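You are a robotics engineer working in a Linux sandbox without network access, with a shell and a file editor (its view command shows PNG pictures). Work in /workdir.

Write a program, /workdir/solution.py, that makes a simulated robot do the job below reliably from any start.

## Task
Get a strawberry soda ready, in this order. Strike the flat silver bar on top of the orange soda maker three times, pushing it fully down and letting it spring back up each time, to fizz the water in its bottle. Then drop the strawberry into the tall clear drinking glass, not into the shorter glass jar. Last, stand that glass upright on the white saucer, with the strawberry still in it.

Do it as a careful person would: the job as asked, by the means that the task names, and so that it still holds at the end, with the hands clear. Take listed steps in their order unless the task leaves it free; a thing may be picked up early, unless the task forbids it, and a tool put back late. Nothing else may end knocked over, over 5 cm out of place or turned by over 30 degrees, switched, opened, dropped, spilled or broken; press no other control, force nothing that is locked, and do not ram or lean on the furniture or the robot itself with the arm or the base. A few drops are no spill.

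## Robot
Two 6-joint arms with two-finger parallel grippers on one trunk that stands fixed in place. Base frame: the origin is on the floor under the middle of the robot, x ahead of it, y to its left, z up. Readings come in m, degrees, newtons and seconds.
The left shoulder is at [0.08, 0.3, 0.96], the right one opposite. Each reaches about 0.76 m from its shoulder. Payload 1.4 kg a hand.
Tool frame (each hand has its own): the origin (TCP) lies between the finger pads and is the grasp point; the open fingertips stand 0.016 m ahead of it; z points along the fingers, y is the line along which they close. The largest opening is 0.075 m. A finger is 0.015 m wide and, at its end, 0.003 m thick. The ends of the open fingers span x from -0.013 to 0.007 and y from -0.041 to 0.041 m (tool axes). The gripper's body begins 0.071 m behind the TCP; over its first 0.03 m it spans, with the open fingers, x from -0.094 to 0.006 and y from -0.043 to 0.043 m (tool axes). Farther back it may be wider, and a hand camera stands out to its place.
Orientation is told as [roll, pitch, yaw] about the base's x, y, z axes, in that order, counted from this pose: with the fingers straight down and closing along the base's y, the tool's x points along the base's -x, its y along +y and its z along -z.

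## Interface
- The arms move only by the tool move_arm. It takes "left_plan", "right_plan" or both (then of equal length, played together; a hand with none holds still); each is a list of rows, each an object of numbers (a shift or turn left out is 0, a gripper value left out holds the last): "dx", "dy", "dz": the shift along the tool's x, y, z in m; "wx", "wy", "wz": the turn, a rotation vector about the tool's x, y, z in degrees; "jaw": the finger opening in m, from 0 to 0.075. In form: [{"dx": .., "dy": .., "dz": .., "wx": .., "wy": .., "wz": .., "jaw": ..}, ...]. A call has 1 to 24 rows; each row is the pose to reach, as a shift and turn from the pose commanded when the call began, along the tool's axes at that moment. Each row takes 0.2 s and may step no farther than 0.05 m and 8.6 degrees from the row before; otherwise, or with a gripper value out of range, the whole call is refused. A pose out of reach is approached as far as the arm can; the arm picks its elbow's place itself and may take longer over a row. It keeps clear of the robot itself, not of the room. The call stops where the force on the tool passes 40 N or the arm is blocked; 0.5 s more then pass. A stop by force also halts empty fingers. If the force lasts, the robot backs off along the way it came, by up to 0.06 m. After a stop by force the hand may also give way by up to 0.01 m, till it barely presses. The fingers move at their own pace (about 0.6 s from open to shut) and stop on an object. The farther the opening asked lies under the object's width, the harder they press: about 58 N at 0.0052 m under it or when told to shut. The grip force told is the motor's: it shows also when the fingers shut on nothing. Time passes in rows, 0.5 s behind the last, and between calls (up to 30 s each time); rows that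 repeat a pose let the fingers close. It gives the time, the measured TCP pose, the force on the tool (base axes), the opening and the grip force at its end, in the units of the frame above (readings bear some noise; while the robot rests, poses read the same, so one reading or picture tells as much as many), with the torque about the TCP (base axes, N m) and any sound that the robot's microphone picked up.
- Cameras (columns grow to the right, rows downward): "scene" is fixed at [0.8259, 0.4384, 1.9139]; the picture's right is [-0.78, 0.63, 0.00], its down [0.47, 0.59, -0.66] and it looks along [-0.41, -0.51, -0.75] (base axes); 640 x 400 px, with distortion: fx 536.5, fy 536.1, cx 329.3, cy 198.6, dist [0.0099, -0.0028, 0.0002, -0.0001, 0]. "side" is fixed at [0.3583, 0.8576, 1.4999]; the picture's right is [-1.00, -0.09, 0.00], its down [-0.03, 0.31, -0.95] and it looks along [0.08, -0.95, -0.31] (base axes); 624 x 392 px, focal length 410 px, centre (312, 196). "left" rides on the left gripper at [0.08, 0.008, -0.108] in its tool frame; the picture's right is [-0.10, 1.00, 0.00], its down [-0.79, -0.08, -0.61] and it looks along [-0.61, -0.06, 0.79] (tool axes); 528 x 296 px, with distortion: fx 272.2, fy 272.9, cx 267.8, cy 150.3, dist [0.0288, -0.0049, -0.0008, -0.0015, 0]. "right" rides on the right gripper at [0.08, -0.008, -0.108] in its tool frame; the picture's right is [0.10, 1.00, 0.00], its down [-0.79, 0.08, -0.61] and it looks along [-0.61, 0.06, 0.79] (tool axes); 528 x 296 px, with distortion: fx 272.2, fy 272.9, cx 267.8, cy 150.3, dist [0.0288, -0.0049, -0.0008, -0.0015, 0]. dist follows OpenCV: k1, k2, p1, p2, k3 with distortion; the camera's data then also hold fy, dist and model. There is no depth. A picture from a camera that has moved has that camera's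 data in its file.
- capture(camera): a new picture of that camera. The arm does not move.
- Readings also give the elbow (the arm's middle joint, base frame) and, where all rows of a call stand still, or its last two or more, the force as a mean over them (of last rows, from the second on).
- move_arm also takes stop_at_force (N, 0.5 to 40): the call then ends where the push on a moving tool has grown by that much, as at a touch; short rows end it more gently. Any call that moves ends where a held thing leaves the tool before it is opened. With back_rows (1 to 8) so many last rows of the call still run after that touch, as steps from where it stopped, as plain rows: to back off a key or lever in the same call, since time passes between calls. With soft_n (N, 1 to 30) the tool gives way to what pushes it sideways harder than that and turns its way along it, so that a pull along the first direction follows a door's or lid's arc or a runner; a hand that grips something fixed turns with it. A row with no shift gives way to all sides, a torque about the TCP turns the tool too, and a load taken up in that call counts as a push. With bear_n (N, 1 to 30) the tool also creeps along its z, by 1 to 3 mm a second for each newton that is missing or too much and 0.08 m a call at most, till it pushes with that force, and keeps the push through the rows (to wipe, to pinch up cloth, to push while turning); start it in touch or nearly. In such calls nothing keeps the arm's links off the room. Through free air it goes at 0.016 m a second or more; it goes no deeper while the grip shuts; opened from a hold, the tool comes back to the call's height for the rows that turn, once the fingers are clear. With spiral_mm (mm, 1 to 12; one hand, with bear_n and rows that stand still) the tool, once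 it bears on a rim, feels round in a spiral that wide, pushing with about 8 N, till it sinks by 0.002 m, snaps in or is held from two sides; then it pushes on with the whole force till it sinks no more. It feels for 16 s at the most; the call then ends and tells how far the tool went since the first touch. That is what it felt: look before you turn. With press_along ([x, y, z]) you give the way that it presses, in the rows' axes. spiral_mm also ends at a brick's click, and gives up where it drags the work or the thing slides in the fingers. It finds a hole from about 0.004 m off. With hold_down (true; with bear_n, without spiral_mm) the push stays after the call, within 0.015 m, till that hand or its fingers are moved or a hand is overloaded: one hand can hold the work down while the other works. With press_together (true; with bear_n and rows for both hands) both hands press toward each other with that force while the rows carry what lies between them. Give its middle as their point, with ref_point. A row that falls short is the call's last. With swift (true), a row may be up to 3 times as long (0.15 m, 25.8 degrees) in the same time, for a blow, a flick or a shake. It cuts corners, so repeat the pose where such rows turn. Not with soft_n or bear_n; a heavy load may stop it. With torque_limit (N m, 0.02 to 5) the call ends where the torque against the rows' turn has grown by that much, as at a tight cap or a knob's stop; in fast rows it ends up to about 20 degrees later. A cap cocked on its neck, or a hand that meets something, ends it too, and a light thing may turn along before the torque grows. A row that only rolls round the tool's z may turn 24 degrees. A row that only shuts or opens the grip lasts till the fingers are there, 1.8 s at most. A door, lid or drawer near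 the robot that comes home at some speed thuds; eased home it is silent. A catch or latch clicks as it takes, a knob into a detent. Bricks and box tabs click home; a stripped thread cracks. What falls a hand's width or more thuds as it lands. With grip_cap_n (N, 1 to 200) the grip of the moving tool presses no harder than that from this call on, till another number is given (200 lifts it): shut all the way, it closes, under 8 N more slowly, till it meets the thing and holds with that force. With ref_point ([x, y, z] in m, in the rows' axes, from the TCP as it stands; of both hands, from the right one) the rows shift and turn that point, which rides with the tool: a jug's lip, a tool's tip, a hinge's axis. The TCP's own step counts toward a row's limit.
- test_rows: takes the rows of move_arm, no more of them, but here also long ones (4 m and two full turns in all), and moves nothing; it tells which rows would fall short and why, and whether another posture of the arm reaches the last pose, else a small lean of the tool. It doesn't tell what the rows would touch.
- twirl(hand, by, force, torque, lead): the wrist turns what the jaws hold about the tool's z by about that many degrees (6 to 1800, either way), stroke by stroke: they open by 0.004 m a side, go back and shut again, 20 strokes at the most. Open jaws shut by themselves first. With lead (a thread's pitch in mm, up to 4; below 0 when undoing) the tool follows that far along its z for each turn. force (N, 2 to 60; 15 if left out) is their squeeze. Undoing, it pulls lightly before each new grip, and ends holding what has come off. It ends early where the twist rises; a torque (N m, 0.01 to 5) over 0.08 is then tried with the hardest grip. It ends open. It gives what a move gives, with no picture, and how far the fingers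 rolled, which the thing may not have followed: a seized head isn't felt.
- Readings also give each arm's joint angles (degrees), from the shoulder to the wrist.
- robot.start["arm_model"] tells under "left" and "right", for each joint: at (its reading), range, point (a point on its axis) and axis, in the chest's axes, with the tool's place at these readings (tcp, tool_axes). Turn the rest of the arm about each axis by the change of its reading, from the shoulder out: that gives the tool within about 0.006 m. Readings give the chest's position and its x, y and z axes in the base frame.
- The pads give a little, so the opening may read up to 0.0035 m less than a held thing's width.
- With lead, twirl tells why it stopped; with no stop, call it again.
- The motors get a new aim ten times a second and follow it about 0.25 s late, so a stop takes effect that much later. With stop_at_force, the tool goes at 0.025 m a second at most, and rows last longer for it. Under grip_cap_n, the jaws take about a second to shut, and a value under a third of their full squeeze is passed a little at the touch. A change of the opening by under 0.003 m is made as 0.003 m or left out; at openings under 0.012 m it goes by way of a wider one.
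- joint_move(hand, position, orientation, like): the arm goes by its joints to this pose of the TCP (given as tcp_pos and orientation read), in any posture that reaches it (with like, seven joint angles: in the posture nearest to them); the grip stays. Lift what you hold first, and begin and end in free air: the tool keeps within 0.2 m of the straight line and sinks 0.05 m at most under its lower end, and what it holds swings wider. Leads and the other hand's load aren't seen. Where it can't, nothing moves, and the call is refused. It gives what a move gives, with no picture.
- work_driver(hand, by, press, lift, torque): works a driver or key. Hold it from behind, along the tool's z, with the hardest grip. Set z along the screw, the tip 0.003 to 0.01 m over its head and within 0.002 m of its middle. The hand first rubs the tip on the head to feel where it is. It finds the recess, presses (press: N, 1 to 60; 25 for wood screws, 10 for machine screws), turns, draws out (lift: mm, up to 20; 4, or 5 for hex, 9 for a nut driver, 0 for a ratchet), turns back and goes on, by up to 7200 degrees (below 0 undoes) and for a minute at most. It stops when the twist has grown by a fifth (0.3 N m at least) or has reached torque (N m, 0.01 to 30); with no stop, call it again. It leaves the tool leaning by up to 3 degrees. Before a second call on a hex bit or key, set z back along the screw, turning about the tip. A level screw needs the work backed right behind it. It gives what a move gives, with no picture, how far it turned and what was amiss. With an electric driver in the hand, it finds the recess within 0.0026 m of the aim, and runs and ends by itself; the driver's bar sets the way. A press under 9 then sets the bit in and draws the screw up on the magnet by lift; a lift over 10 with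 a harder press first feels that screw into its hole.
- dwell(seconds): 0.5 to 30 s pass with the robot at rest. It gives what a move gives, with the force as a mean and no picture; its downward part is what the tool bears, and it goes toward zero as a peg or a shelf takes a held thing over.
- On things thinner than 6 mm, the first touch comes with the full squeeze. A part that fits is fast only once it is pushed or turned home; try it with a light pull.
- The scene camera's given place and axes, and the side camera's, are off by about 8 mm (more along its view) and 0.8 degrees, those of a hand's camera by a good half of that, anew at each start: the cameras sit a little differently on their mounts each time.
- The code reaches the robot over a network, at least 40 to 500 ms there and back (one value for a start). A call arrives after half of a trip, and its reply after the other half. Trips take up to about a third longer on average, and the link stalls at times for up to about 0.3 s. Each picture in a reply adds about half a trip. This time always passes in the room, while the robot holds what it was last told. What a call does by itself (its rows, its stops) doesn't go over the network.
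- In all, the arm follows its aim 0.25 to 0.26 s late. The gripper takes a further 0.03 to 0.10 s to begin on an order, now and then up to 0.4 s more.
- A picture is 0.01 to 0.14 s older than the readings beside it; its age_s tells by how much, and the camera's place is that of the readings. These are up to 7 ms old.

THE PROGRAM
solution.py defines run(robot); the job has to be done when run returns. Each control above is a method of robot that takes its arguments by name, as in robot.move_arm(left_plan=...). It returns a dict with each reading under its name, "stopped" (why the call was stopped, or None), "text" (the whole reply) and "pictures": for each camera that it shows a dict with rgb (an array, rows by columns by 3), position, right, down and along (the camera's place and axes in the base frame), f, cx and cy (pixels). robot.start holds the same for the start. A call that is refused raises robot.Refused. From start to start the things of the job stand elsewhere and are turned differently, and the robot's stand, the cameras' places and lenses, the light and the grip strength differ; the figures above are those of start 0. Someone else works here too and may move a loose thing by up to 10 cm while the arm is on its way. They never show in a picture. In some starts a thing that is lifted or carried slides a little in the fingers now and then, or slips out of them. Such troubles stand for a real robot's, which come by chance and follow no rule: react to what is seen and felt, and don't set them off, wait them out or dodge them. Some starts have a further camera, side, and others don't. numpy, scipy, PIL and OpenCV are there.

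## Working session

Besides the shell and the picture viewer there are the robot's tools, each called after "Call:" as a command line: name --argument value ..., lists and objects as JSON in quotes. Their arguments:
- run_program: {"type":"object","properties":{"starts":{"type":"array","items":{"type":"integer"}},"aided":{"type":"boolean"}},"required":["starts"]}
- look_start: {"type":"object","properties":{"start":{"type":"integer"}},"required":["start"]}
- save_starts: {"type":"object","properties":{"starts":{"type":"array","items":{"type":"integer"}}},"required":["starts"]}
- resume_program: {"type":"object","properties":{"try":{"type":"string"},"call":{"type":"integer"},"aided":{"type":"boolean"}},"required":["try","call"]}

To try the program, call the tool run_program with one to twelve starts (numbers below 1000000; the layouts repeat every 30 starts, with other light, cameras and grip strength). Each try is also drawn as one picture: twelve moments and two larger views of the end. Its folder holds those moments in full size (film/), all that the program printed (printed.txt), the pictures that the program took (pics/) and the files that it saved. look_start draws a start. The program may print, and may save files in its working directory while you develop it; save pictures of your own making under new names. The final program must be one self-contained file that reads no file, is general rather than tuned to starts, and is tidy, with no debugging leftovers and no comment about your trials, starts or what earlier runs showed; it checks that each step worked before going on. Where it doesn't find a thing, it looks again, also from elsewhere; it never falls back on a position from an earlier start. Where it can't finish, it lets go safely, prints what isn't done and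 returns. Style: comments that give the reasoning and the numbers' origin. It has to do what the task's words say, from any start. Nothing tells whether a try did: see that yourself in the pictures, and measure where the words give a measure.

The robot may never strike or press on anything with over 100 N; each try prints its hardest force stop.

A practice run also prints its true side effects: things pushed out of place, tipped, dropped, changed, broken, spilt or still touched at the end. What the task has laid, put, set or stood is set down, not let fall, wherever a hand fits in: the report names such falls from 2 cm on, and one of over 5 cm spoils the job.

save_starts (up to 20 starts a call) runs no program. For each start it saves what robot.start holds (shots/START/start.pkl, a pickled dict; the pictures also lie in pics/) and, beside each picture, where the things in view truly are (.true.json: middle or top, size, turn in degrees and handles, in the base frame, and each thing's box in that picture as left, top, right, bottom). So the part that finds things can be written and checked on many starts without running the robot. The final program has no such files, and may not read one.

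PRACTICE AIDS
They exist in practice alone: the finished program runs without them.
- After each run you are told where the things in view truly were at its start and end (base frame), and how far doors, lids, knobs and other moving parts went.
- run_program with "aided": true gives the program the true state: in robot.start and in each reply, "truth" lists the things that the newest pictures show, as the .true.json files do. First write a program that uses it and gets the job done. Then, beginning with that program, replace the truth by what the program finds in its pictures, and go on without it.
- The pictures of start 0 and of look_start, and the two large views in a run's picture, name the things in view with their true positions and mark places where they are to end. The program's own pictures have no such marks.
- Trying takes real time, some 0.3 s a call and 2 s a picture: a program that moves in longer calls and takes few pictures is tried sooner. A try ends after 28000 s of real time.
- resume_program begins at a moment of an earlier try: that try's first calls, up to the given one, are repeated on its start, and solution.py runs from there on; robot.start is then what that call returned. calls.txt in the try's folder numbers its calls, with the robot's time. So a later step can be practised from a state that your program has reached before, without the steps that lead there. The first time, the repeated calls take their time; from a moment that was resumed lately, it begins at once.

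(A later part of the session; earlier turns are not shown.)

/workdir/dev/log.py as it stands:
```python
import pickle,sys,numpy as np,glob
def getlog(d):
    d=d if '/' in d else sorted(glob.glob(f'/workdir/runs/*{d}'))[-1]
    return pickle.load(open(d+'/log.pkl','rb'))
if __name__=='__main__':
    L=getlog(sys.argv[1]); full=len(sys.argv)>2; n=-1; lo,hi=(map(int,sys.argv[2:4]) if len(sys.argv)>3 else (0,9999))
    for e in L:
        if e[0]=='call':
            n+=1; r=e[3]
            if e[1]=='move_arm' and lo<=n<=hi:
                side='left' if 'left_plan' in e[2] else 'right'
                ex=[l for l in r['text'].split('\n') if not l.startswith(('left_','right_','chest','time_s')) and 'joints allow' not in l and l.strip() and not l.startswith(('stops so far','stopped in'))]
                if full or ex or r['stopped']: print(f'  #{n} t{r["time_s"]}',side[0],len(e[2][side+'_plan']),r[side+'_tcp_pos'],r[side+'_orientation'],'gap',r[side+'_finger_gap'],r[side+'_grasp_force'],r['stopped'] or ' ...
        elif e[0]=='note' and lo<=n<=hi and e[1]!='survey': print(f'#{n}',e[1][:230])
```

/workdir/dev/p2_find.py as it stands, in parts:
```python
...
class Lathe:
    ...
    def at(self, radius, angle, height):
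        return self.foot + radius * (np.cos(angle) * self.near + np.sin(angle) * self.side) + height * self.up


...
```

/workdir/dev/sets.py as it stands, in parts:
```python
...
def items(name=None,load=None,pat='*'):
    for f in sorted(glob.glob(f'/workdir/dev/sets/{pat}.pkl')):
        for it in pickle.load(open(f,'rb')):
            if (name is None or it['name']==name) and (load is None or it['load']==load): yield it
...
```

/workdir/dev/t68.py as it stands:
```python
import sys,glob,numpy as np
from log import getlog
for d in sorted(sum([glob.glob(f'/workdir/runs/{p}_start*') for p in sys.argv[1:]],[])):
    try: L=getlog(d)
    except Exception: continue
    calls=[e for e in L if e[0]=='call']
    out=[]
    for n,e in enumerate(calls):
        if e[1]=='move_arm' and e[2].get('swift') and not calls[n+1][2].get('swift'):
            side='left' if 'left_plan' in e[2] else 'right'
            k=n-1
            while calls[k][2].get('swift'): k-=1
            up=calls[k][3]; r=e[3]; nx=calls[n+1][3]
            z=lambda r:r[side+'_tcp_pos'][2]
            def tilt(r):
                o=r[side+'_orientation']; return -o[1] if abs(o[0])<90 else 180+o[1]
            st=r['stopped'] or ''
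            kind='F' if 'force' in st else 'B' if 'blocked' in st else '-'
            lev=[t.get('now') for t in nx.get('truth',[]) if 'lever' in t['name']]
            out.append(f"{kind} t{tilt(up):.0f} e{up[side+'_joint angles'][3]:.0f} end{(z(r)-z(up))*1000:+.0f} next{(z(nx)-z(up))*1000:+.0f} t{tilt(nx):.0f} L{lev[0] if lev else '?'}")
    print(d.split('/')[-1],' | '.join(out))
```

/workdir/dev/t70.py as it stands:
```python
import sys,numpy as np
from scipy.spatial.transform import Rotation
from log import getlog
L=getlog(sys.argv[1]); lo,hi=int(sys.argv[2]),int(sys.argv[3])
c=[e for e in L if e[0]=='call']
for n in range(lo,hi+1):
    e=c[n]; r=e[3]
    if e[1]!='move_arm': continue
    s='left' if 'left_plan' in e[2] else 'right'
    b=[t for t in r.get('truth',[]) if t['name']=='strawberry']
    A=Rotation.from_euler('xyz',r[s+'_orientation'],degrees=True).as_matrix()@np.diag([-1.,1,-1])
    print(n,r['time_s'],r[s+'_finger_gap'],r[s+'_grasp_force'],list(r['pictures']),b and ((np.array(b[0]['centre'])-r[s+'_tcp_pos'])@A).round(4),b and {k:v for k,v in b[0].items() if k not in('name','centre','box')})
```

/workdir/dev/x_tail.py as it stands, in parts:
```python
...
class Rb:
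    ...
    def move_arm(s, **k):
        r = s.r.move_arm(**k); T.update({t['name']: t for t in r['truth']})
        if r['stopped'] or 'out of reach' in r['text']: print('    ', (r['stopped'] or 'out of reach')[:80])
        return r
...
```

Call:
run_program --starts '[38,63,64,65,67,68,69,70]' --aided true

```text
start 38: the program ran to its end; ended at 264 s after 207 calls; force stops 0; side effects: none; picture: runs/060_start38/film.png
truly, at the start (base frame, m): soda maker lever middle [0.766, 0.17, 1.245], turned to -0.0 degrees (shut 0.0, open 8.0); strawberry middle [0.449, 0.058, 0.905], turned 106.0 degrees; water glass middle [0.548, -0.074, 0.945], turned -32.0 degrees; saucer middle [0.564, 0.209, 0.902], turned 97.0 degrees; berry bowl middle [0.53, -0.55, 0.916], turned 90.0 degrees; utensil drawer middle [0.6, 0.4, 0.748], slid to 0.0 (shut 0.0, open 0.359); spoon drawer middle [0.601, -0.185, 0.748], slid to 0.0 (shut 0.0, open 0.359); scrub brush middle [0.51, 0.59, 0.925], turned 90.0 degrees; ice maker water jug middle [0.709, -0.306, 0.995], turned -90.0 degrees; ice bin middle [0.71, -0.194, 0.965], turned -90.0 degrees
truly, at the end (base frame, m): soda maker lever middle [0.766, 0.17, 1.245], turned to -0.0 degrees (shut 0.0, open 8.0); strawberry middle [0.571, 0.212, 0.919], turned 114.0 degrees; water glass middle [0.567, 0.209, 0.95], turned -5.0 degrees; saucer middle [0.564, 0.209, 0.902], turned 97.0 degrees; berry bowl middle [0.53, -0.55, 0.916], turned 90.0 degrees; scrub brush middle [0.51, 0.59, 0.925], turned 90.0 degrees; ice maker button middle [0.676, -0.31, 1.15], slid to -0.0 (shut 0.0, open 0.004)
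truly, parts that move: soda maker lever turns from 0 (shut) to 8 (open) degrees: -0 at the start, -0 to 1.7 on the way, -0 at the end; utensil drawer slides from 0 (shut) to 359 (open) mm: 0 at the start, 0 to 0 on the way, 0 at the end; spoon drawer slides from 0 (shut) to 359 (open) mm: 0 at the start, 0 to 0 on the way, 0 at the end; water filter tap turns from 0 (shut) to 90 (open) degrees: -0 at the start, -0 to -0 on the way, -0 at the end; soda maker seal slides from 0 (shut) to 8 (open) mm: -0 at the start, -0 to 1.6 on the way, -0 at the end; ice maker button slides from 0 (shut) to 4 (open) mm: -0 at the start, -0 to -0 on the way, -0 at the end
cpu 45

start 63: the program ran to its end; ended at 201 s after 150 calls; force stops 0; side effects: none; picture: runs/060_start63/film.png
truly, at the start (base frame, m): soda maker lever middle [0.766, 0.17, 1.245], turned to -0.0 degrees (shut 0.0, open 8.0); strawberry middle [0.434, 0.155, 0.905], turned -83.0 degrees; water glass middle [0.574, 0.131, 0.945], turned -166.0 degrees; saucer middle [0.525, 0.315, 0.902], turned 166.0 degrees; utensil drawer middle [0.6, 0.4, 0.748], slid to 0.0 (shut 0.0, open 0.359); spoon drawer middle [0.601, -0.185, 0.748], slid to 0.0 (shut 0.0, open 0.359); scrub brush middle [0.51, 0.59, 0.925], turned 90.0 degrees
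truly, at the end (base frame, m): soda maker lever middle [0.766, 0.17, 1.245], turned to -0.0 degrees (shut 0.0, open 8.0); strawberry middle [0.532, 0.317, 0.919], turned -64.0 degrees; water glass middle [0.524, 0.315, 0.95], turned -148.0 degrees; saucer middle [0.525, 0.315, 0.902], turned 166.0 degrees; scrub brush middle [0.51, 0.59, 0.925], turned 90.0 degrees; berry bowl middle [0.53, -0.55, 0.916], turned 90.0 degrees; ice maker button middle [0.676, -0.31, 1.15], slid to -0.0 (shut 0.0, open 0.004)
truly, parts that move: soda maker lever turns from 0 (shut) to 8 (open) degrees: -0 at the start, -0 to 7.3 on the way, -0 at the end; utensil drawer slides from 0 (shut) to 359 (open) mm: 0 at the start, 0 to 0 on the way, 0 at the end; spoon drawer slides from 0 (shut) to 359 (open) mm: 0 at the start, 0 to 0 on the way, 0 at the end; water filter tap turns from 0 (shut) to 90 (open) degrees: -0 at the start, -0 to -0 on the way, -0 at the end; soda maker seal slides from 0 (shut) to 8 (open) mm: -0 at the start, -0 to 6.8 on the way, -0 at the end; ice maker button slides from 0 (shut) to 4 (open) mm: -0 at the start, -0 to -0 on the way, -0 at the end; yogurt maker button slides from 0 (shut) to 4 (open) mm: -0 at the start, -0 to -0 on the way, -0 at the end
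cpu 43

start 64: the program ran to its end; ended at 399 s after 226 calls; force stops 0; side effects: none; picture: runs/060_start64/film.png
truly, at the start (base frame, m): soda maker lever middle [0.766, 0.17, 1.245], turned to -0.0 degrees (shut 0.0, open 8.0); strawberry middle [0.456, 0.109, 0.905], turned -35.0 degrees; water glass middle [0.45, -0.013, 0.945], turned 76.0 degrees; saucer middle [0.576, 0.384, 0.902], turned 72.0 degrees; berry bowl middle [0.53, -0.55, 0.916], turned 90.0 degrees; utensil drawer middle [0.6, 0.4, 0.748], slid to 0.0 (shut 0.0, open 0.359); spoon drawer middle [0.601, -0.185, 0.748], slid to 0.0 (shut 0.0, open 0.359); scrub brush middle [0.51, 0.59, 0.925], turned 90.0 degrees; ice maker water jug middle [0.709, -0.306, 0.995], turned -90.0 degrees; ice bin middle [0.71, -0.194, 0.965], turned -90.0 degrees
truly, at the end (base frame, m): soda maker lever middle [0.766, 0.17, 1.245], turned to -0.0 degrees (shut 0.0, open 8.0); strawberry middle [0.583, 0.377, 0.92], turned -4.0 degrees; water glass middle [0.569, 0.378, 0.95], turned 125.0 degrees; saucer middle [0.576, 0.384, 0.902], turned 72.0 degrees; berry bowl middle [0.53, -0.55, 0.916], turned 90.0 degrees; scrub brush middle [0.51, 0.59, 0.925], turned 90.0 degrees; ice maker button middle [0.676, -0.31, 1.15], slid to -0.0 (shut 0.0, open 0.004)
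truly, parts that move: soda maker lever turns from 0 (shut) to 8 (open) degrees: -0 at the start, -0 to 7.3 on the way, -0 at the end; utensil drawer slides from 0 (shut) to 359 (open) mm: 0 at the start, 0 to 0 on the way, 0 at the end; spoon drawer slides from 0 (shut) to 359 (open) mm: 0 at the start, 0 to 0 on the way, 0 at the end; soda maker seal slides from 0 (shut) to 8 (open) mm: -0 at the start, -0 to 6.8 on the way, -0 at the end; ice maker button slides from 0 (shut) to 4 (open) mm: -0 at the start, -0 to -0 on the way, -0 at the end; water filter tap turns from 0 (shut) to 90 (open) degrees: -0 at the start, -0 to -0 on the way, -0 at the end; yogurt maker button slides from 0 (shut) to 4 (open) mm: -0 at the start, -0 to -0 on the way, -0 at the end
cpu 49

start 65: the program ran to its end; ended at 233 s after 179 calls; force stops 0; side effects: none; picture: runs/060_start65/film.png
truly, at the start (base frame, m): soda maker lever middle [0.716, -0.08, 1.245], turned to -0.0 degrees (shut 0.0, open 8.0); strawberry middle [0.474, -0.112, 0.905], turned -156.0 degrees; water glass middle [0.518, -0.277, 0.945], turned -94.0 degrees; saucer middle [0.462, 0.141, 0.902], turned 164.0 degrees; scrub brush middle [0.46, 0.34, 0.925], turned 90.0 degrees; yogurt jar middle [0.53, 0.48, 0.933], turned -90.0 degrees; spoon drawer middle [0.551, -0.435, 0.748], slid to 0.0 (shut 0.0, open 0.359); utensil drawer middle [0.55, 0.15, 0.748], slid to 0.0 (shut 0.0, open 0.359); yogurt maker button middle [0.638, 0.43, 0.934], slid to -0.0 (shut 0.0, open 0.004); yogurt starter cup middle [0.5, 0.64, 0.92], turned 90.0 degrees; ice bin middle [0.66, -0.444, 0.965], turned -90.0 degrees; filtered water jug middle [0.715, 0.2, 0.964], turned -90.0 degrees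; water filter tap middle [0.68, 0.167, 1.068], turned to -0.0 degrees (shut 0.0, open 90.0); gravity water filter middle [0.73, 0.2, 0.989], turned -90.0 degrees; soda maker bottle middle [0.68, -0.08, 1.012], turned -90.0 degrees
truly, at the end (base frame, m): soda maker lever middle [0.716, -0.08, 1.245], turned to -0.0 degrees (shut 0.0, open 8.0); strawberry middle [0.473, 0.154, 0.92], turned -117.0 degrees; water glass middle [0.463, 0.146, 0.95], turned -50.0 degrees; saucer middle [0.462, 0.141, 0.902], turned 164.0 degrees; scrub brush middle [0.46, 0.34, 0.925], turned 90.0 degrees; yogurt jar middle [0.53, 0.48, 0.933], turned -90.0 degrees; yogurt starter cup middle [0.5, 0.64, 0.92], turned 90.0 degrees; ice maker button middle [0.626, -0.56, 1.15], slid to -0.0 (shut 0.0, open 0.004); yogurt maker button middle [0.638, 0.43, 0.934], slid to -0.0 (shut 0.0, open 0.004); ice maker water jug middle [0.659, -0.556, 0.995], turned -90.0 degrees; ice bin middle [0.66, -0.444, 0.965], turned -90.0 degrees
truly, parts that move: soda maker lever turns from 0 (shut) to 8 (open) degrees: -0 at the start, -0 to 2 on the way, -0 at the end; spoon drawer slides from 0 (shut) to 359 (open) mm: 0 at the start, 0 to 0 on the way, 0 at the end; utensil drawer slides from 0 (shut) to 359 (open) mm: 0 at the start, 0 to 0 on the way, 0 at the end; yogurt maker button slides from 0 (shut) to 4 (open) mm: -0 at the start, -0 to -0 on the way, -0 at the end; water filter tap turns from 0 (shut) to 90 (open) degrees: -0 at the start, -0 to -0 on the way, -0 at the end; ice maker button slides from 0 (shut) to 4 (open) mm: -0 at the start, -0 to -0 on the way, -0 at the end; soda maker seal slides from 0 (shut) to 8 (open) mm: -0 at the start, -0 to 1.9 on the way, -0 at the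 end
cpu 48

start 67: the program ran to its end; ended at 207 s after 173 calls; force stops 0; side effects: none; picture: runs/060_start67/film.png
truly, at the start (base frame, m): soda maker lever middle [0.766, 0.17, 1.245], turned to -0.0 degrees (shut 0.0, open 8.0); strawberry middle [0.572, 0.279, 0.905], turned 113.0 degrees; water glass middle [0.566, 0.147, 0.945], turned -78.0 degrees; saucer middle [0.476, 0.397, 0.902], turned 8.0 degrees; berry bowl middle [0.53, -0.55, 0.916], turned 90.0 degrees; utensil drawer middle [0.6, 0.4, 0.748], slid to 0.0 (shut 0.0, open 0.359); spoon drawer middle [0.601, -0.185, 0.748], slid to 0.0 (shut 0.0, open 0.359); scrub brush middle [0.51, 0.59, 0.925], turned 90.0 degrees; ice maker water jug middle [0.709, -0.306, 0.995], turned -90.0 degrees; ice bin middle [0.71, -0.194, 0.965], turned -90.0 degrees
truly, at the end (base frame, m): soda maker lever middle [0.766, 0.17, 1.245], turned to -0.0 degrees (shut 0.0, open 8.0); strawberry middle [0.49, 0.402, 0.92], turned 120.0 degrees; water glass middle [0.478, 0.397, 0.95], turned -48.0 degrees; saucer middle [0.476, 0.397, 0.902], turned 8.0 degrees; scrub brush middle [0.51, 0.59, 0.925], turned 90.0 degrees; berry bowl middle [0.53, -0.55, 0.916], turned 90.0 degrees; ice maker button middle [0.676, -0.31, 1.15], slid to -0.0 (shut 0.0, open 0.004)
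truly, parts that move: soda maker lever turns from 0 (shut) to 8 (open) degrees: -0 at the start, -0 to 7.3 on the way, -0 at the end; utensil drawer slides from 0 (shut) to 359 (open) mm: 0 at the start, 0 to 0 on the way, 0 at the end; spoon drawer slides from 0 (shut) to 359 (open) mm: 0 at the start, 0 to 0 on the way, 0 at the end; soda maker seal slides from 0 (shut) to 8 (open) mm: -0 at the start, -0 to 6.8 on the way, -0 at the end; ice maker button slides from 0 (shut) to 4 (open) mm: -0 at the start, -0 to -0 on the way, -0 at the end; water filter tap turns from 0 (shut) to 90 (open) degrees: -0 at the start, -0 to -0 on the way, -0 at the end; yogurt maker button slides from 0 (shut) to 4 (open) mm: -0 at the start, -0 to -0 on the way, -0 at the end; wrap drawer slides from 0 (shut) to 359 (open) mm: 0 at the start, 0 to 0 on the way, 0 at the end
cpu 44

start 68: the program ran to its end; ended at 220 s after 183 calls; force stops 0; side effects: none; picture: runs/060_start68/film.png
truly, at the start (base frame, m): soda maker lever middle [0.766, 0.17, 1.245], turned to -0.0 degrees (shut 0.0, open 8.0); strawberry middle [0.449, 0.058, 0.905], turned 106.0 degrees; water glass middle [0.548, -0.074, 0.945], turned -32.0 degrees; saucer middle [0.564, 0.209, 0.902], turned 97.0 degrees; berry bowl middle [0.53, -0.55, 0.916], turned 90.0 degrees; utensil drawer middle [0.6, 0.4, 0.748], slid to 0.0 (shut 0.0, open 0.359); spoon drawer middle [0.601, -0.185, 0.748], slid to 0.0 (shut 0.0, open 0.359); scrub brush middle [0.51, 0.59, 0.925], turned 90.0 degrees; ice maker water jug middle [0.709, -0.306, 0.995], turned -90.0 degrees; ice bin middle [0.71, -0.194, 0.965], turned -90.0 degrees
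truly, at the end (base frame, m): soda maker lever middle [0.766, 0.17, 1.245], turned to -0.0 degrees (shut 0.0, open 8.0); strawberry middle [0.569, 0.214, 0.919], turned 115.0 degrees; water glass middle [0.567, 0.21, 0.95], turned -7.0 degrees; saucer middle [0.564, 0.209, 0.902], turned 97.0 degrees; scrub brush middle [0.51, 0.59, 0.925], turned 90.0 degrees; berry bowl middle [0.53, -0.55, 0.916], turned 90.0 degrees; ice maker button middle [0.676, -0.31, 1.15], slid to -0.0 (shut 0.0, open 0.004)
truly, parts that move: soda maker lever turns from 0 (shut) to 8 (open) degrees: -0 at the start, -0 to 7.3 on the way, -0 at the end; utensil drawer slides from 0 (shut) to 359 (open) mm: 0 at the start, 0 to 0 on the way, 0 at the end; spoon drawer slides from 0 (shut) to 359 (open) mm: 0 at the start, 0 to 0 on the way, 0 at the end; soda maker seal slides from 0 (shut) to 8 (open) mm: -0 at the start, -0 to 6.8 on the way, -0 at the end; ice maker button slides from 0 (shut) to 4 (open) mm: -0 at the start, -0 to -0 on the way, -0 at the end; water filter tap turns from 0 (shut) to 90 (open) degrees: -0 at the start, -0 to -0 on the way, -0 at the end
cpu 43

start 69: the program ran to its end; ended at 276 s after 189 calls; force stops 0; side effects: none; picture: runs/060_start69/film.png
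truly, at the start (base frame, m): soda maker lever middle [0.716, 0.12, 1.245], turned to -0.0 degrees (shut 0.0, open 8.0); strawberry middle [0.484, 0.164, 0.905], turned 5.0 degrees; water glass middle [0.524, -0.109, 0.945], turned 176.0 degrees; saucer middle [0.502, 0.32, 0.902], turned 176.0 degrees; utensil drawer middle [0.55, 0.35, 0.748], slid to 0.0 (shut 0.0, open 0.359); spoon drawer middle [0.551, -0.235, 0.748], slid to 0.0 (shut 0.0, open 0.359); scrub brush middle [0.46, 0.54, 0.925], turned 90.0 degrees; berry bowl middle [0.48, -0.6, 0.916], turned 90.0 degrees; ice bin middle [0.66, -0.244, 0.965], turned -90.0 degrees; ice maker water jug middle [0.659, -0.356, 0.995], turned -90.0 degrees; ice maker button middle [0.626, -0.36, 1.15], slid to -0.0 (shut 0.0, open 0.004); water filter tap middle [0.68, 0.367, 1.068], turned to -0.0 degrees (shut 0.0, open 90.0); soda maker bottle middle [0.68, 0.12, 1.012], turned -90.0 degrees; filtered water jug middle [0.715, 0.4, 0.964], turned -90.0 degrees; wrap drawer middle [0.545, 0.35, 0.518], slid to 0.0 (shut 0.0, open 0.359); gravity water filter middle [0.73, 0.4, 0.989], turned -90.0 degrees
truly, at the end (base frame, m): soda maker lever middle [0.716, 0.12, 1.245], turned to -0.0 degrees (shut 0.0, open 8.0); strawberry middle [0.494, 0.32, 0.92], turned 67.0 degrees; water glass middle [0.506, 0.321, 0.95], turned -143.0 degrees; saucer middle [0.502, 0.32, 0.902], turned 176.0 degrees; scrub brush middle [0.46, 0.54, 0.925], turned 90.0 degrees; berry bowl middle [0.48, -0.6, 0.916], turned 90.0 degrees; ice maker button middle [0.626, -0.36, 1.15], slid to -0.0 (shut 0.0, open 0.004); yogurt jar middle [0.53, 0.68, 0.933], turned -90.0 degrees; water filter tap middle [0.68, 0.367, 1.068],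 turned to -0.0 degrees (shut 0.0, open 90.0); ice maker water jug middle [0.659, -0.356, 0.995], turned -90.0 degrees
truly, parts that move: soda maker lever turns from 0 (shut) to 8 (open) degrees: -0 at the start, -0 to 7.3 on the way, -0 at the end; utensil drawer slides from 0 (shut) to 359 (open) mm: 0 at the start, 0 to 0 on the way, 0 at the end; spoon drawer slides from 0 (shut) to 359 (open) mm: 0 at the start, 0 to 0 on the way, 0 at the end; ice maker button slides from 0 (shut) to 4 (open) mm: -0 at the start, -0 to -0 on the way, -0 at the end; water filter tap turns from 0 (shut) to 90 (open) degrees: -0 at the start, -0 to -0 on the way, -0 at the end; wrap drawer slides from 0 (shut) to 359 (open) mm: 0 at the start, 0 to 0 on the way, 0 at the end; soda maker seal slides from 0 (shut) to 8 (open) mm: -0 at the start, -0 to 6.8 on the way, -0 at the end; yogurt maker button slides from 0 (shut) to 4 (open) mm: -0 at the start, -0 to -0 on the way, -0 at the end
cpu 45

start 70: the program ran to its end; ended at 240 s after 164 calls; force stops 0; side effects: berry broken; picture: runs/060_start70/film.png
truly, at the start (base frame, m): soda maker lever middle [0.716, 0.22, 1.245], turned to -0.0 degrees (shut 0.0, open 8.0); strawberry middle [0.371, 0.15, 0.905], turned 76.0 degrees; water glass middle [0.522, 0.05, 0.945], turned -39.0 degrees; saucer middle [0.491, 0.352, 0.902], turned -166.0 degrees; berry bowl middle [0.48, -0.5, 0.916], turned 90.0 degrees; utensil drawer middle [0.55, 0.45, 0.748], slid to 0.0 (shut 0.0, open 0.359); spoon drawer middle [0.551, -0.135, 0.748], slid to 0.0 (shut 0.0, open 0.359); ice maker water jug middle [0.659, -0.256, 0.995], turned -90.0 degrees; scrub brush middle [0.46, 0.64, 0.925], turned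 90.0 degrees; soda maker bottle middle [0.68, 0.22, 1.012], turned -90.0 degrees; ice bin middle [0.66, -0.144, 0.965], turned -90.0 degrees; ice maker button middle [0.626, -0.26, 1.15], slid to -0.0 (shut 0.0, open 0.004)
truly, at the end (base frame, m): soda maker lever middle [0.716, 0.22, 1.245], turned to -0.0 degrees (shut 0.0, open 8.0); strawberry middle [0.512, 0.35, 0.921], turned 106.0 degrees; water glass middle [0.496, 0.351, 0.95], turned -5.0 degrees; saucer middle [0.491, 0.352, 0.902], turned -166.0 degrees; berry bowl middle [0.48, -0.5, 0.916], turned 90.0 degrees; scrub brush middle [0.46, 0.64, 0.925], turned 90.0 degrees; ice maker button middle [0.626, -0.26, 1.15], slid to -0.0 (shut 0.0, open 0.004); brown egg middle [0.505, -0.731, 0.922], turned 90.0 degrees; blender speed dial middle [0.657, -0.58, 0.975], turned to 0.0 degrees (shut 0.0, open 120.0)
truly, parts that move: soda maker lever turns from 0 (shut) to 8 (open) degrees: -0 at the start, -0 to 7.3 on the way, -0 at the end; utensil drawer slides from 0 (shut) to 359 (open) mm: 0 at the start, 0 to 0 on the way, 0 at the end; spoon drawer slides from 0 (shut) to 359 (open) mm: 0 at the start, 0 to 0 on the way, 0 at the end; ice maker button slides from 0 (shut) to 4 (open) mm: -0 at the start, -0 to -0 on the way, -0 at the end; soda maker seal slides from 0 (shut) to 8 (open) mm: -0 at the start, -0 to 6.8 on the way, -0 at the end; blender speed dial turns from 0 (shut) to 120 (open) degrees: 0 at the start, 0 to 0 on the way, 0 at the end; water filter tap turns from 0 (shut) to 90 (open) degrees: -0 at the start, -0 to -0 on the way, -0 at the end
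cpu 43
```

```bash
cd /workdir/dev; python3 summ.py 060 | cut -c1-420; python3 t68.py 060; n=$(python3 log.py 060_start70 | grep "strawberry gap" | cut -d' ' -f1 | tr -d '#'); python3 t70.py 060_start70 $((n-10)) $((n+16)) | cut -c1-60,95-170;  python3 log.py 060_start70 $((n-14)) $((n+1)) | cut -c1-150
```

```text
060_start38 207 calls; lever 1.4 1.7 0.5 | final [1, 1, 49] nudged [(126, [-7, 4, 1]), (142, [0, -2, 2]), (146, [1, -4, 0])] 
    #54 STOP the arm was blocked (hand on something outside); #59 STOP the arm was blocked (hand on something outside); #64 STOP the arm was blocked (hand on something outside); #91 strawberry gap 0.0248; #124 glass gap 0.0683; #129 SETBACK the glass has slid in the fingers; #172 glass gap 0.0680; #205 on saucer? 0.0029 cpu 45
060_start63 150 calls; lever 7.3 7.3 7.3 | final [-2, 0, 49] nudged [] 
    #87 strawberry gap 0.0248; #120 glass gap 0.0660; #148 on saucer? 0.0013 cpu 43
060_start64 226 calls; lever 1.8 7.3 1.6 | final [-8, -5, 49] nudged [] 
    #54 STOP the arm was blocked (hand on something outside); #64 STOP the arm was blocked (hand on something outside); #75 SETBACK the strawberry isn't where it was; #99 strawberry gap 0.0208; #141 glass gap 0.0629; #178 on saucer? 0.0142; #203 glass gap 0.0627; #224 on saucer? 0.0073 cpu 49
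060_start65 179 calls; lever 1.9 2.0 2.0 | final [1, 5, 48] nudged [] 
    #50 STOP the arm was blocked (hand on something outside); #55 STOP the arm was blocked (hand on something outside); #59 STOP the arm was blocked (hand on something outside); #70 SETBACK the strawberry isn't where it was; #100 strawberry gap 0.0248; #140 glass gap 0.0676; #177 on saucer? 0.0052 cpu 48
060_start67 173 calls; lever 2.0 1.6 7.3 | final [2, 0, 48] nudged [] 
    #54 STOP the arm was blocked (hand on something outside); #59 STOP the arm was blocked (hand on something outside); #97 strawberry gap 0.0246; #139 glass gap 0.0647; #171 on saucer? 0.0038 cpu 44
060_start68 183 calls; lever 7.3 7.3 7.3 | final [3, 1, 48] nudged [] 
    #76 SETBACK the strawberry isn't where it was; #112 strawberry gap 0.0248; #149 glass gap 0.0680; #181 on saucer? 0.0025 cpu 43
060_start69 189 calls; lever 7.3 2.0 7.3 7.3 | final [4, 1, 48] nudged [] 
    #63 STOP the arm was blocked (hand on something outside); #82 SETBACK the strawberry isn't where it was; #113 strawberry gap 0.0237; #152 glass gap 0.0677; #187 on saucer? 0.0047 cpu 45
060_start70 164 calls; lever 7.3 2.4 7.3 | final [3, -2, 49] nudged [] 
    #59 STOP the arm was blocked (hand on something outside); #91 strawberry gap 0.0237; #129 glass gap 0.0668; #162 on saucer? 0.0047 cpu 43
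060_start38 B t116 e49 end-18 next-4 t111 L-0.0 | B t113 e45 end-25 next-0 t112 L-0.0 | B t112 e45 end-25 next-6 t111 L-0.0
060_start63 - t111 e46 end-45 next+18 t110 L-0.0 | - t110 e44 end-50 next+20 t111 L-0.0 | - t110 e45 end-48 next+16 t110 L-0.0
060_start64 B t110 e47 end-22 next+0 t106 L-0.0 | - t108 e43 end-45 next+2 t108 L-0.0 | B t109 e44 end-26 next+1 t107 L-0.0
060_start65 B t100 e47 end-31 next+3 t97 L-0.0 | B t98 e42 end-32 next+3 t98 L-0.0 | B t98 e40 end-41 next-10 t97 L-0.0
060_start67 B t110 e47 end-23 next+0 t106 L-0.0 | B t108 e42 end-27 next-2 t106 L-0.0 | - t109 e41 end-54 next-4 t108 L-0.0
060_start68 - t111 e44 end-53 next+19 t110 L-0.0 | - t110 e43 end-48 next+20 t110 L-0.0 | - t110 e44 end-48 next+23 t110 L-0.0
060_start69 - t101 e50 end-54 next+18 t101 L-0.0 | B t100 e48 end-39 next-6 t96 L-0.0 | - t99 e44 end-63 next-1 t99 L-0.0
060_start70 - t101 e60 end-53 next+12 t100 L-0.0 | B t100 e58 end-39 next-9 t97 L-0.0 | - t98 e56 end-57 next+3 t98 L-0.0
81 140.1 0.0486 0.1 [] [-0.0006  0.003   0.0065] {'size': [0'tilt': 0, 'foot_top_z': [0.89, 0.921]}
82 141.1 0.0486 0.0 [] [-0.0011  0.0029  0.0047] {'size': [0'tilt': 0, 'foot_top_z': [0.89, 0.921]}
83 142.1 0.0486 0.1 [] [-0.0011  0.003   0.0046] {'size': [0'tilt': 0, 'foot_top_z': [0.89, 0.921]}
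84 143.2 0.0486 0.0 [] [-0.0011  0.003   0.0047] {'size': [0'tilt': 0, 'foot_top_z': [0.89, 0.921]}
85 144.2 0.0486 0.0 [] [-0.0011  0.0029  0.0048] {'size': [0'tilt': 0, 'foot_top_z': [0.89, 0.921]}
86 145.2 0.0486 0.1 [] [-0.001   0.0029  0.0049] {'size': [0'tilt': 0, 'foot_top_z': [0.89, 0.921]}
87 146.2 0.0486 0.0 [] [-0.0011  0.003   0.005 ] {'size': [0'tilt': 0, 'foot_top_z': [0.89, 0.921]}
88 147.2 0.0488 0.3 [] [-0.0011  0.003   0.0051] {'size': [0'tilt': 0, 'foot_top_z': [0.89, 0.921]}
89 148.3 0.0486 0.1 [] [-0.0012  0.0028  0.0053] {'size': [0'tilt': 0, 'foot_top_z': [0.89, 0.921]}
90 149.3 0.0486 0.1 [] [-0.002   0.0027  0.0069] {'size': [0'tilt': 0, 'foot_top_z': [0.89, 0.921]}
91 151.7 0.0237 13.6 [] [-0.0022  0.003   0.006 ] {'size': [ 'tilt': 1, 'foot_top_z': [0.89, 0.922]}
92 153.1 0.0215 6.7 [] [-0.0027  0.0023  0.0065] {'size': [0'tilt': 2, 'foot_top_z': [0.914, 0.946]}
93 154.8 0.0215 6.0 [] [-0.003   0.002   0.0059] {'size': [0'tilt': 3, 'foot_top_z': [1.031, 1.063]}
94 156.4 0.0215 7.0 [] [-0.0021  0.0033  0.0069] {'size': [0'tilt': 5, 'foot_top_z': [1.029, 1.063]}
96 159.0 0.0215 6.6 [] [0.0004 0.0043 0.0088] {'size': [0.02lt': 20, 'foot_top_z': [1.034, 1.074]}
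97 160.2 0.0215 6.9 [] [0.0003 0.0046 0.0091] {'size': [0.02lt': 18, 'foot_top_z': [0.992, 1.032]}
98 161.2 0.0215 7.0 [] [0.0003 0.0047 0.0091] {'size': [0.02lt': 18, 'foot_top_z': [0.994, 1.034]}
99 162.2 0.0215 6.7 [] [-0.0007  0.0047  0.0087] {'size': [0'tilt': 20, 'foot_top_z': [1.014, 1.054]}
100 163.2 0.0215 6.3 [] [-0.0003  0.0045  0.0087] {'size': [ 'tilt': 19, 'foot_top_z': [1.006, 1.046]}
101 164.3 0.0215 6.7 [] [-0.0006  0.004   0.0091] {'size': [ 'tilt': 19, 'foot_top_z': [1.0, 1.04]}
103 166.6 0.0215 7.4 [] [-0.0003  0.0045  0.0094] {'size': [ 'tilt': 18, 'foot_top_z': [1.011, 1.051]}
104 167.7 0.0215 6.7 [] [-0.0002  0.0044  0.0093] {'size': [ 'tilt': 19, 'foot_top_z': [1.024, 1.064]}
105 168.7 0.0215 6.6 [] [-0.0002  0.0042  0.0093] {'size': [ 'tilt': 19, 'foot_top_z': [1.024, 1.064]}
106 169.9 0.0364 0.0 [] [0.0655 0.0028 0.1205] {'size': [0.0ilt': 39, 'foot_top_z': [0.893, 0.939]}
107 171.5 0.0745 0.1 [] [-0.0572  0.0059  0.171 ] {'size': [ 'tilt': 38, 'foot_top_z': [0.893, 0.939]}
#77 strawberry [[[0.3710, 0.1470, 0.8910], 0.7600, 1.0000]] true [0.371, 0.15, 0.905]
  #78 t137.0 l 1 [0.3679, 0.1485, 0.9222] [-0.2, -19.0, -25.7] gap 0.0486 0.1  
  #79 t138.1 l 1 [0.3677, 0.1482, 0.9187] [-0.2, -19.1, -25.8] gap 0.0486 0.1  
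  #80 t139.1 l 1 [0.3674, 0.1485, 0.9152] [-0.2, -19.0, -25.7] gap 0.0486 0.1  
  #81 t140.1 l 1 [0.3673, 0.1485, 0.911] [-0.2, -19.1, -25.7] gap 0.0486 0.1  
  #82 t141.1 l 1 [0.3674, 0.1485, 0.9091] [-0.2, -19.1, -25.7] gap 0.0486 0.0  
  #83 t142.1 l 1 [0.3674, 0.1484, 0.909] [-0.2, -19.1, -25.7] gap 0.0486 0.1  
#83 lowest [-0.0006, -0.0, -0.002] -0.0095
  #84 t143.2 l 1 [0.3674, 0.1484, 0.9091] [-0.3, -19.1, -25.7] gap 0.0486 0.0  
  #85 t144.2 l 1 [0.3674, 0.1485, 0.9092] [-0.3, -19.1, -25.7] gap 0.0486 0.0  
  #86 t145.2 l 1 [0.3674, 0.1485, 0.9093] [-0.3, -19.1, -25.7] gap 0.0486 0.1  
  #87 t146.2 l 1 [0.3673, 0.1485, 0.9094] [-0.3, -19.1, -25.7] gap 0.0486 0.0  
  #88 t147.2 l 1 [0.3673, 0.1485, 0.9095] [-0.3, -19.1, -25.7] gap 0.0488 0.3  
  #89 t148.3 l 1 [0.3672, 0.1487, 0.9096] [-0.3, -19.1, -25.7] gap 0.0486 0.1  
  #90 t149.3 l 1 [0.3662, 0.1494, 0.9109] [-0.3, -18.6, -25.7] gap 0.0486 0.1  
#90 straddle [-0.0018, 0.001, -0.0001]
  #91 t151.7 l 1 [0.3661, 0.1491, 0.911] [-0.3, -18.7, -25.7] gap 0.0237 13.6  
#91 strawberry gap 0.0237
  #92 t153.1 l 3 [0.3659, 0.1499, 0.9354] [-0.3, -17.7, -25.7] gap 0.0215 6.7  
```

```bash
cd /workdir/dev; cat > t73.py <<'E'
import sys,glob,os,numpy as np
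from log import getlog
from scipy.spatial.transform import Rotation as Ro
for d in sorted(sum([glob.glob(f'/workdir/runs/{p}_*') for p in sys.argv[1:]],[])):
    if not os.path.exists(d+'/log.pkl'): continue
    L=getlog(d); calls=[e for e in L if e[0]=='call']; n=-1
    for e in L:
        if e[0]=='call': n+=1
        elif e[0]=='note' and e[1].startswith('strawberry gap'):
            c=calls[n]; s='left' if 'left_plan' in c[2] else 'right'; r=c[3]; p=calls[n-1][3]; pp=calls[n-2][3]
            def rel(r):
                b=[t for t in r.get('truth',[]) if t['name']=='strawberry']
                return (np.array(b[0]['centre'])*1000,b[0]['tilt'],b[0]['yaw']) if b else (np.full(3,np.nan),0,0)
            A=Ro.from_euler('xyz',p[s+'_orientation'],degrees=True).as_matrix()@np.diag([-1.,1,-1])
            mv=(rel(r)[0]-rel(p)[0])@A; at=(rel(p)[0]-1000*np.array(p[s+'_tcp_pos']))@A
            one=p['time_s']-pp['time_s']
            nx=[x[3] for x in calls[n+1:n+3] if x[1]=='move_arm']
            print(d.split('/')[-1],n,s[0],f"row {one:.1f} shut {r['time_s']-p['time_s']-one+0.2:.1f} from {p[s+'_finger_gap']*1000:.1f}",f"{r[s+'_finger_gap']*1000:.1f}/{r[s+'_grasp_force']:.1f}",' '.join(f"{x[s+'_finger_gap']*1000:.1f}/{x[s+'_grasp_force']:.1f}" for x in nx),'moved',mv.round().astype(int),'at',at.round().astype(int),'tilt',-p[s+'_orientation'][1],'yaw',round((rel(p)[2]-p[s+'_orientation'][2])%90),'dyaw',rel(r)[2]-rel(p)[2])
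E
python3 t73.py 051 055 060
```

```text
051_start57 98 r row 0.8 shut 1.7 from 48.6 24.5/5.6 24.5/5.6 24.5/5.3 moved [ 0  0 -1] at [ 2 -7  8] tilt 20.1 yaw 68 dyaw 0.0
051_start58 94 r row 0.9 shut 1.6 from 49.0 23.8/13.6 24.5/7.8 24.8/4.6 moved [-1 -1 -1] at [3 0 8] tilt 30.6 yaw 42 dyaw 0.0
051_start59 112 l row 1.0 shut 1.7 from 49.0 24.7/5.2 24.7/5.0 24.7/5.0 moved [0 0 0] at [7 3 5] tilt 30.7 yaw 0 dyaw 0.0
051_start60 96 r row 0.9 shut 1.8 from 49.0 24.8/4.6 24.8/4.9 24.8/4.8 moved [ 0 -1 -1] at [-4  1  4] tilt 38.6 yaw 5 dyaw 1.0
051_start61 96 l row 0.9 shut 2.2 from 48.6 24.3/5.5 24.3/5.2 24.3/5.5 moved [-1 -1 -1] at [9 5 9] tilt 29.0 yaw 8 dyaw 0.0
051_start62 87 r row 0.9 shut 2.6 from 49.0 24.3/7.6 24.3/8.0 24.3/8.2 moved [ 0  1 -1] at [ 0 -2  5] tilt 19.2 yaw 50 dyaw 0.0
051_start66 105 l row 0.8 shut 1.8 from 48.6 24.6/4.9 24.6/4.9 24.6/5.1 moved [ 0 -1 -1] at [-3  0 -2] tilt 18.6 yaw 15 dyaw 0.0
051_start72 92 l row 0.8 shut 1.9 from 48.9 24.9/4.7 24.9/4.0 23.4/17.2 moved [ 0  1 -1] at [-1  0  6] tilt 19.6 yaw 20 dyaw 0.0
055_start33 85 l row 1.1 shut 1.6 from 48.8 24.4/4.6 24.4/4.4 24.4/3.9 moved [ 0  1 -1] at [ 3  2 12] tilt 19.2 yaw 29 dyaw 0.0
055_start36 91 l row 0.8 shut 1.8 from 49.1 25.0/4.6 25.0/4.6 25.0/4.9 moved [ 0  1 -1] at [-4 -2  0] tilt 18.7 yaw 15 dyaw 0.0
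055_start38 105 l row 0.9 shut 1.9 from 48.6 24.3/5.1 24.3/0.0 24.3/0.1 moved [ 0 -1 -1] at [ 8  2 12] tilt 44.2 yaw 37 dyaw 0.0
055_start38 185 r row 0.9 shut 1.7 from 50.0 23.8/12.4 23.5/0.1 23.5/0.1 moved [ 1  0 -1] at [ 3 -4 11] tilt 20.3 yaw 70 dyaw 0.0
055_start38 243 r row 0.8 shut 3.0 from 47.9 0.0/8.5 49.1/0.1 49.1/0.0 moved [ 6  2 -2] at [17 -3  2] tilt 20.5 yaw 70 dyaw 3.0
055_start38 360 l row 0.8 shut 2.1 from 50.0 24.0/5.9 24.0/6.4 24.0/6.7 moved [ 0  0 -1] at [6 0 6] tilt 24.9 yaw 56 dyaw 0.0
055_start40 87 l row 0.9 shut 1.8 from 49.0 24.2/9.3 24.2/9.0 24.2/9.1 moved [ 0  1 -1] at [-3  3  8] tilt 18.7 yaw 12 dyaw 0.0
055_start41 94 r row 0.9 shut 1.8 from 49.1 24.9/4.6 24.9/4.5 24.9/4.5 moved [ 0 -1 -1] at [-4  4  7] tilt 20.6 yaw 59 dyaw 0.0
055_start43 88 r row 0.8 shut 1.9 from 48.7 24.6/5.3 24.6/5.5 24.6/4.9 moved [ 0 -1 -2] at [ 1 -1  9] tilt 20.2 yaw 56 dyaw 0.0
055_start66 103 l row 0.8 shut 1.8 from 48.6 25.2/3.5 25.2/3.3 25.2/3.2 moved [ 0  0 -1] at [-8 -5  0] tilt 18.7 yaw 23 dyaw 0.0
055_start72 87 l row 0.9 shut 1.7 from 48.9 23.4/6.9 23.4/6.7 23.4/6.7 moved [ 0  1 -1] at [-4  1  7] tilt 18.9 yaw 20 dyaw 0.0
060_start38 91 r row 0.8 shut 1.9 from 49.0 24.8/4.1 24.8/5.0 24.8/4.6 moved [0 0 0] at [ 2 -6 10] tilt 25.1 yaw 62 dyaw 0.0
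060_start63 87 l row 0.9 shut 1.7 from 49.0 24.8/4.9 24.8/5.0 24.8/4.7 moved [-1  2 -1] at [-2  1 10] tilt 20.4 yaw 28 dyaw -1.0
060_start64 99 l row 1.2 shut 2.1 from 48.9 20.8/6.8 20.8/7.1 20.8/7.1 moved [0 1 0] at [ 5 -4 19] tilt 19.8 yaw 75 dyaw 0.0
060_start65 100 r row 0.8 shut 1.9 from 49.0 24.8/4.8 24.8/3.9 24.8/4.6 moved [ 0  0 -1] at [-5  4  2] tilt 19.9 yaw 10 dyaw 0.0
060_start67 97 l row 1.1 shut 1.4 from 48.7 24.6/5.5 24.6/5.7 24.6/5.3 moved [ 0  0 -1] at [2 1 3] tilt 18.9 yaw 26 dyaw 0.0
060_start68 112 r row 0.8 shut 1.7 from 48.9 24.8/4.7 24.8/4.2 24.8/4.7 moved [ 0  0 -1] at [ 5 -5  7] tilt 20.7 yaw 65 dyaw 0.0
060_start69 113 l row 0.9 shut 1.8 from 49.0 23.7/12.6 23.6/5.6 23.6/5.0 moved [ 0  2 -1] at [4 0 6] tilt 20.2 yaw 53 dyaw 1.0
060_start70 91 l row 1.0 shut 1.6 from 48.6 23.7/13.6 21.5/6.7 21.5/6.0 moved [ 0  0 -1] at [-2  3  7] tilt 18.6 yaw 12 dyaw 0.0
```

```bash
cd /workdir/dev; cat > ../solution.py <<'E'
def run(robot):
    s='left'
    r=robot.test_rows(left_plan=[{'dx':0.001}]); print({k:v for k,v in r.items() if k!='text'}.keys())
    for cap in (5,2,8):
        t0=robot.move_arm(left_plan=[{'jaw':0.049}])['time_s']
        r=robot.move_arm(left_plan=[{'dx':0.0002,'jaw':0.0}],grip_cap_n=cap); out=[]
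        for i in range(22 if cap>2 else 30):
            out.append(f"{r['time_s']-t0:.1f}:{r[s+'_finger_gap']*1000:.1f}/{r[s+'_grasp_force']:.1f}")
            r=robot.capture(camera='left')
        print(cap,' '.join(out))
E
```

```text
(no output)
```

Call:
resume_program --try "051_start72" --call 91

```text
start 72: the program crashed; ended at 141 s after 4 calls; force stops 0; side effects: berry is still touched; picture: runs/061_start72/film.png
truly, at the start (base frame, m): soda maker lever middle [0.766, 0.17, 1.245], turned to -0.0 degrees (shut 0.0, open 8.0); strawberry middle [0.568, 0.193, 0.905], turned -172.0 degrees; water glass middle [0.502, 0.014, 0.945], turned -88.0 degrees; saucer middle [0.479, 0.376, 0.902], turned 109.0 degrees; berry bowl middle [0.53, -0.55, 0.916], turned 90.0 degrees; utensil drawer middle [0.6, 0.4, 0.748], slid to 0.0 (shut 0.0, open 0.359); spoon drawer middle [0.601, -0.185, 0.748], slid to 0.0 (shut 0.0, open 0.359); scrub brush middle [0.51, 0.59, 0.925], turned 90.0 degrees; ice maker water jug middle [0.709, -0.306, 0.995], turned -90.0 degrees; ice bin middle [0.71, -0.194, 0.965], turned -90.0 degrees
truly, at the end (base frame, m): soda maker lever middle [0.766, 0.17, 1.245], turned to -0.0 degrees (shut 0.0, open 8.0); strawberry middle [0.568, 0.194, 0.906], turned -172.0 degrees; water glass middle [0.502, 0.014, 0.945], turned -88.0 degrees; saucer middle [0.479, 0.376, 0.902], turned 109.0 degrees; soda maker bottle middle [0.73, 0.17, 1.012], turned -90.0 degrees; utensil drawer middle [0.6, 0.4, 0.748], slid to 0.0 (shut 0.0, open 0.359); soda maker seal middle [0.73, 0.17, 1.138], slid to -0.0 (shut 0.0, open 0.008); soda maker middle [0.78, 0.17, 1.055], turned -90.0 degrees; filtered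 water jug middle [0.765, 0.45, 0.964], turned -90.0 degrees; gravity water filter middle [0.78, 0.45, 0.989], turned -90.0 degrees; berry bowl middle [0.53, -0.55, 0.916], turned 90.0 degrees; scrub brush middle [0.51, 0.59, 0.925], turned 90.0 degrees; water filter crock middle [0.78, 0.45, 1.143], turned -90.0 degrees; spoon drawer middle [0.601, -0.185, 0.748], slid to 0.0 (shut 0.0, open 0.359); ice bin middle [0.71, -0.194, 0.965], turned -90.0 degrees; ice maker button middle [0.676, -0.31, 1.15], slid to -0.0 (shut 0.0, open 0.004)
truly, parts that move: soda maker lever turns from 0 (shut) to 8 (open) degrees: -0 at the start, -0 to -0 on the way, -0 at the end; utensil drawer slides from 0 (shut) to 359 (open) mm: 0 at the start, 0 to 0 on the way, 0 at the end; spoon drawer slides from 0 (shut) to 359 (open) mm: 0 at the start, 0 to 0 on the way, 0 at the end; soda maker seal slides from 0 (shut) to 8 (open) mm: -0 at the start, -0 to -0 on the way, -0 at the end; ice maker button slides from 0 (shut) to 4 (open) mm: -0 at the start, -0 to -0 on the way, -0 at the end
dict_keys(['stopped', 'every row is in reach', 'pictures'])
Traceback (most recent call last):
  File "solution.py", line 8, in run
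    out.append(f"{r['time_s']-t0:.1f}:{r[s+'_finger_gap']*1000:.1f}/{r[s+'_grasp_force']:.1f}")
                  ~^^^^^^^^^^
KeyError: 'time_s'
```

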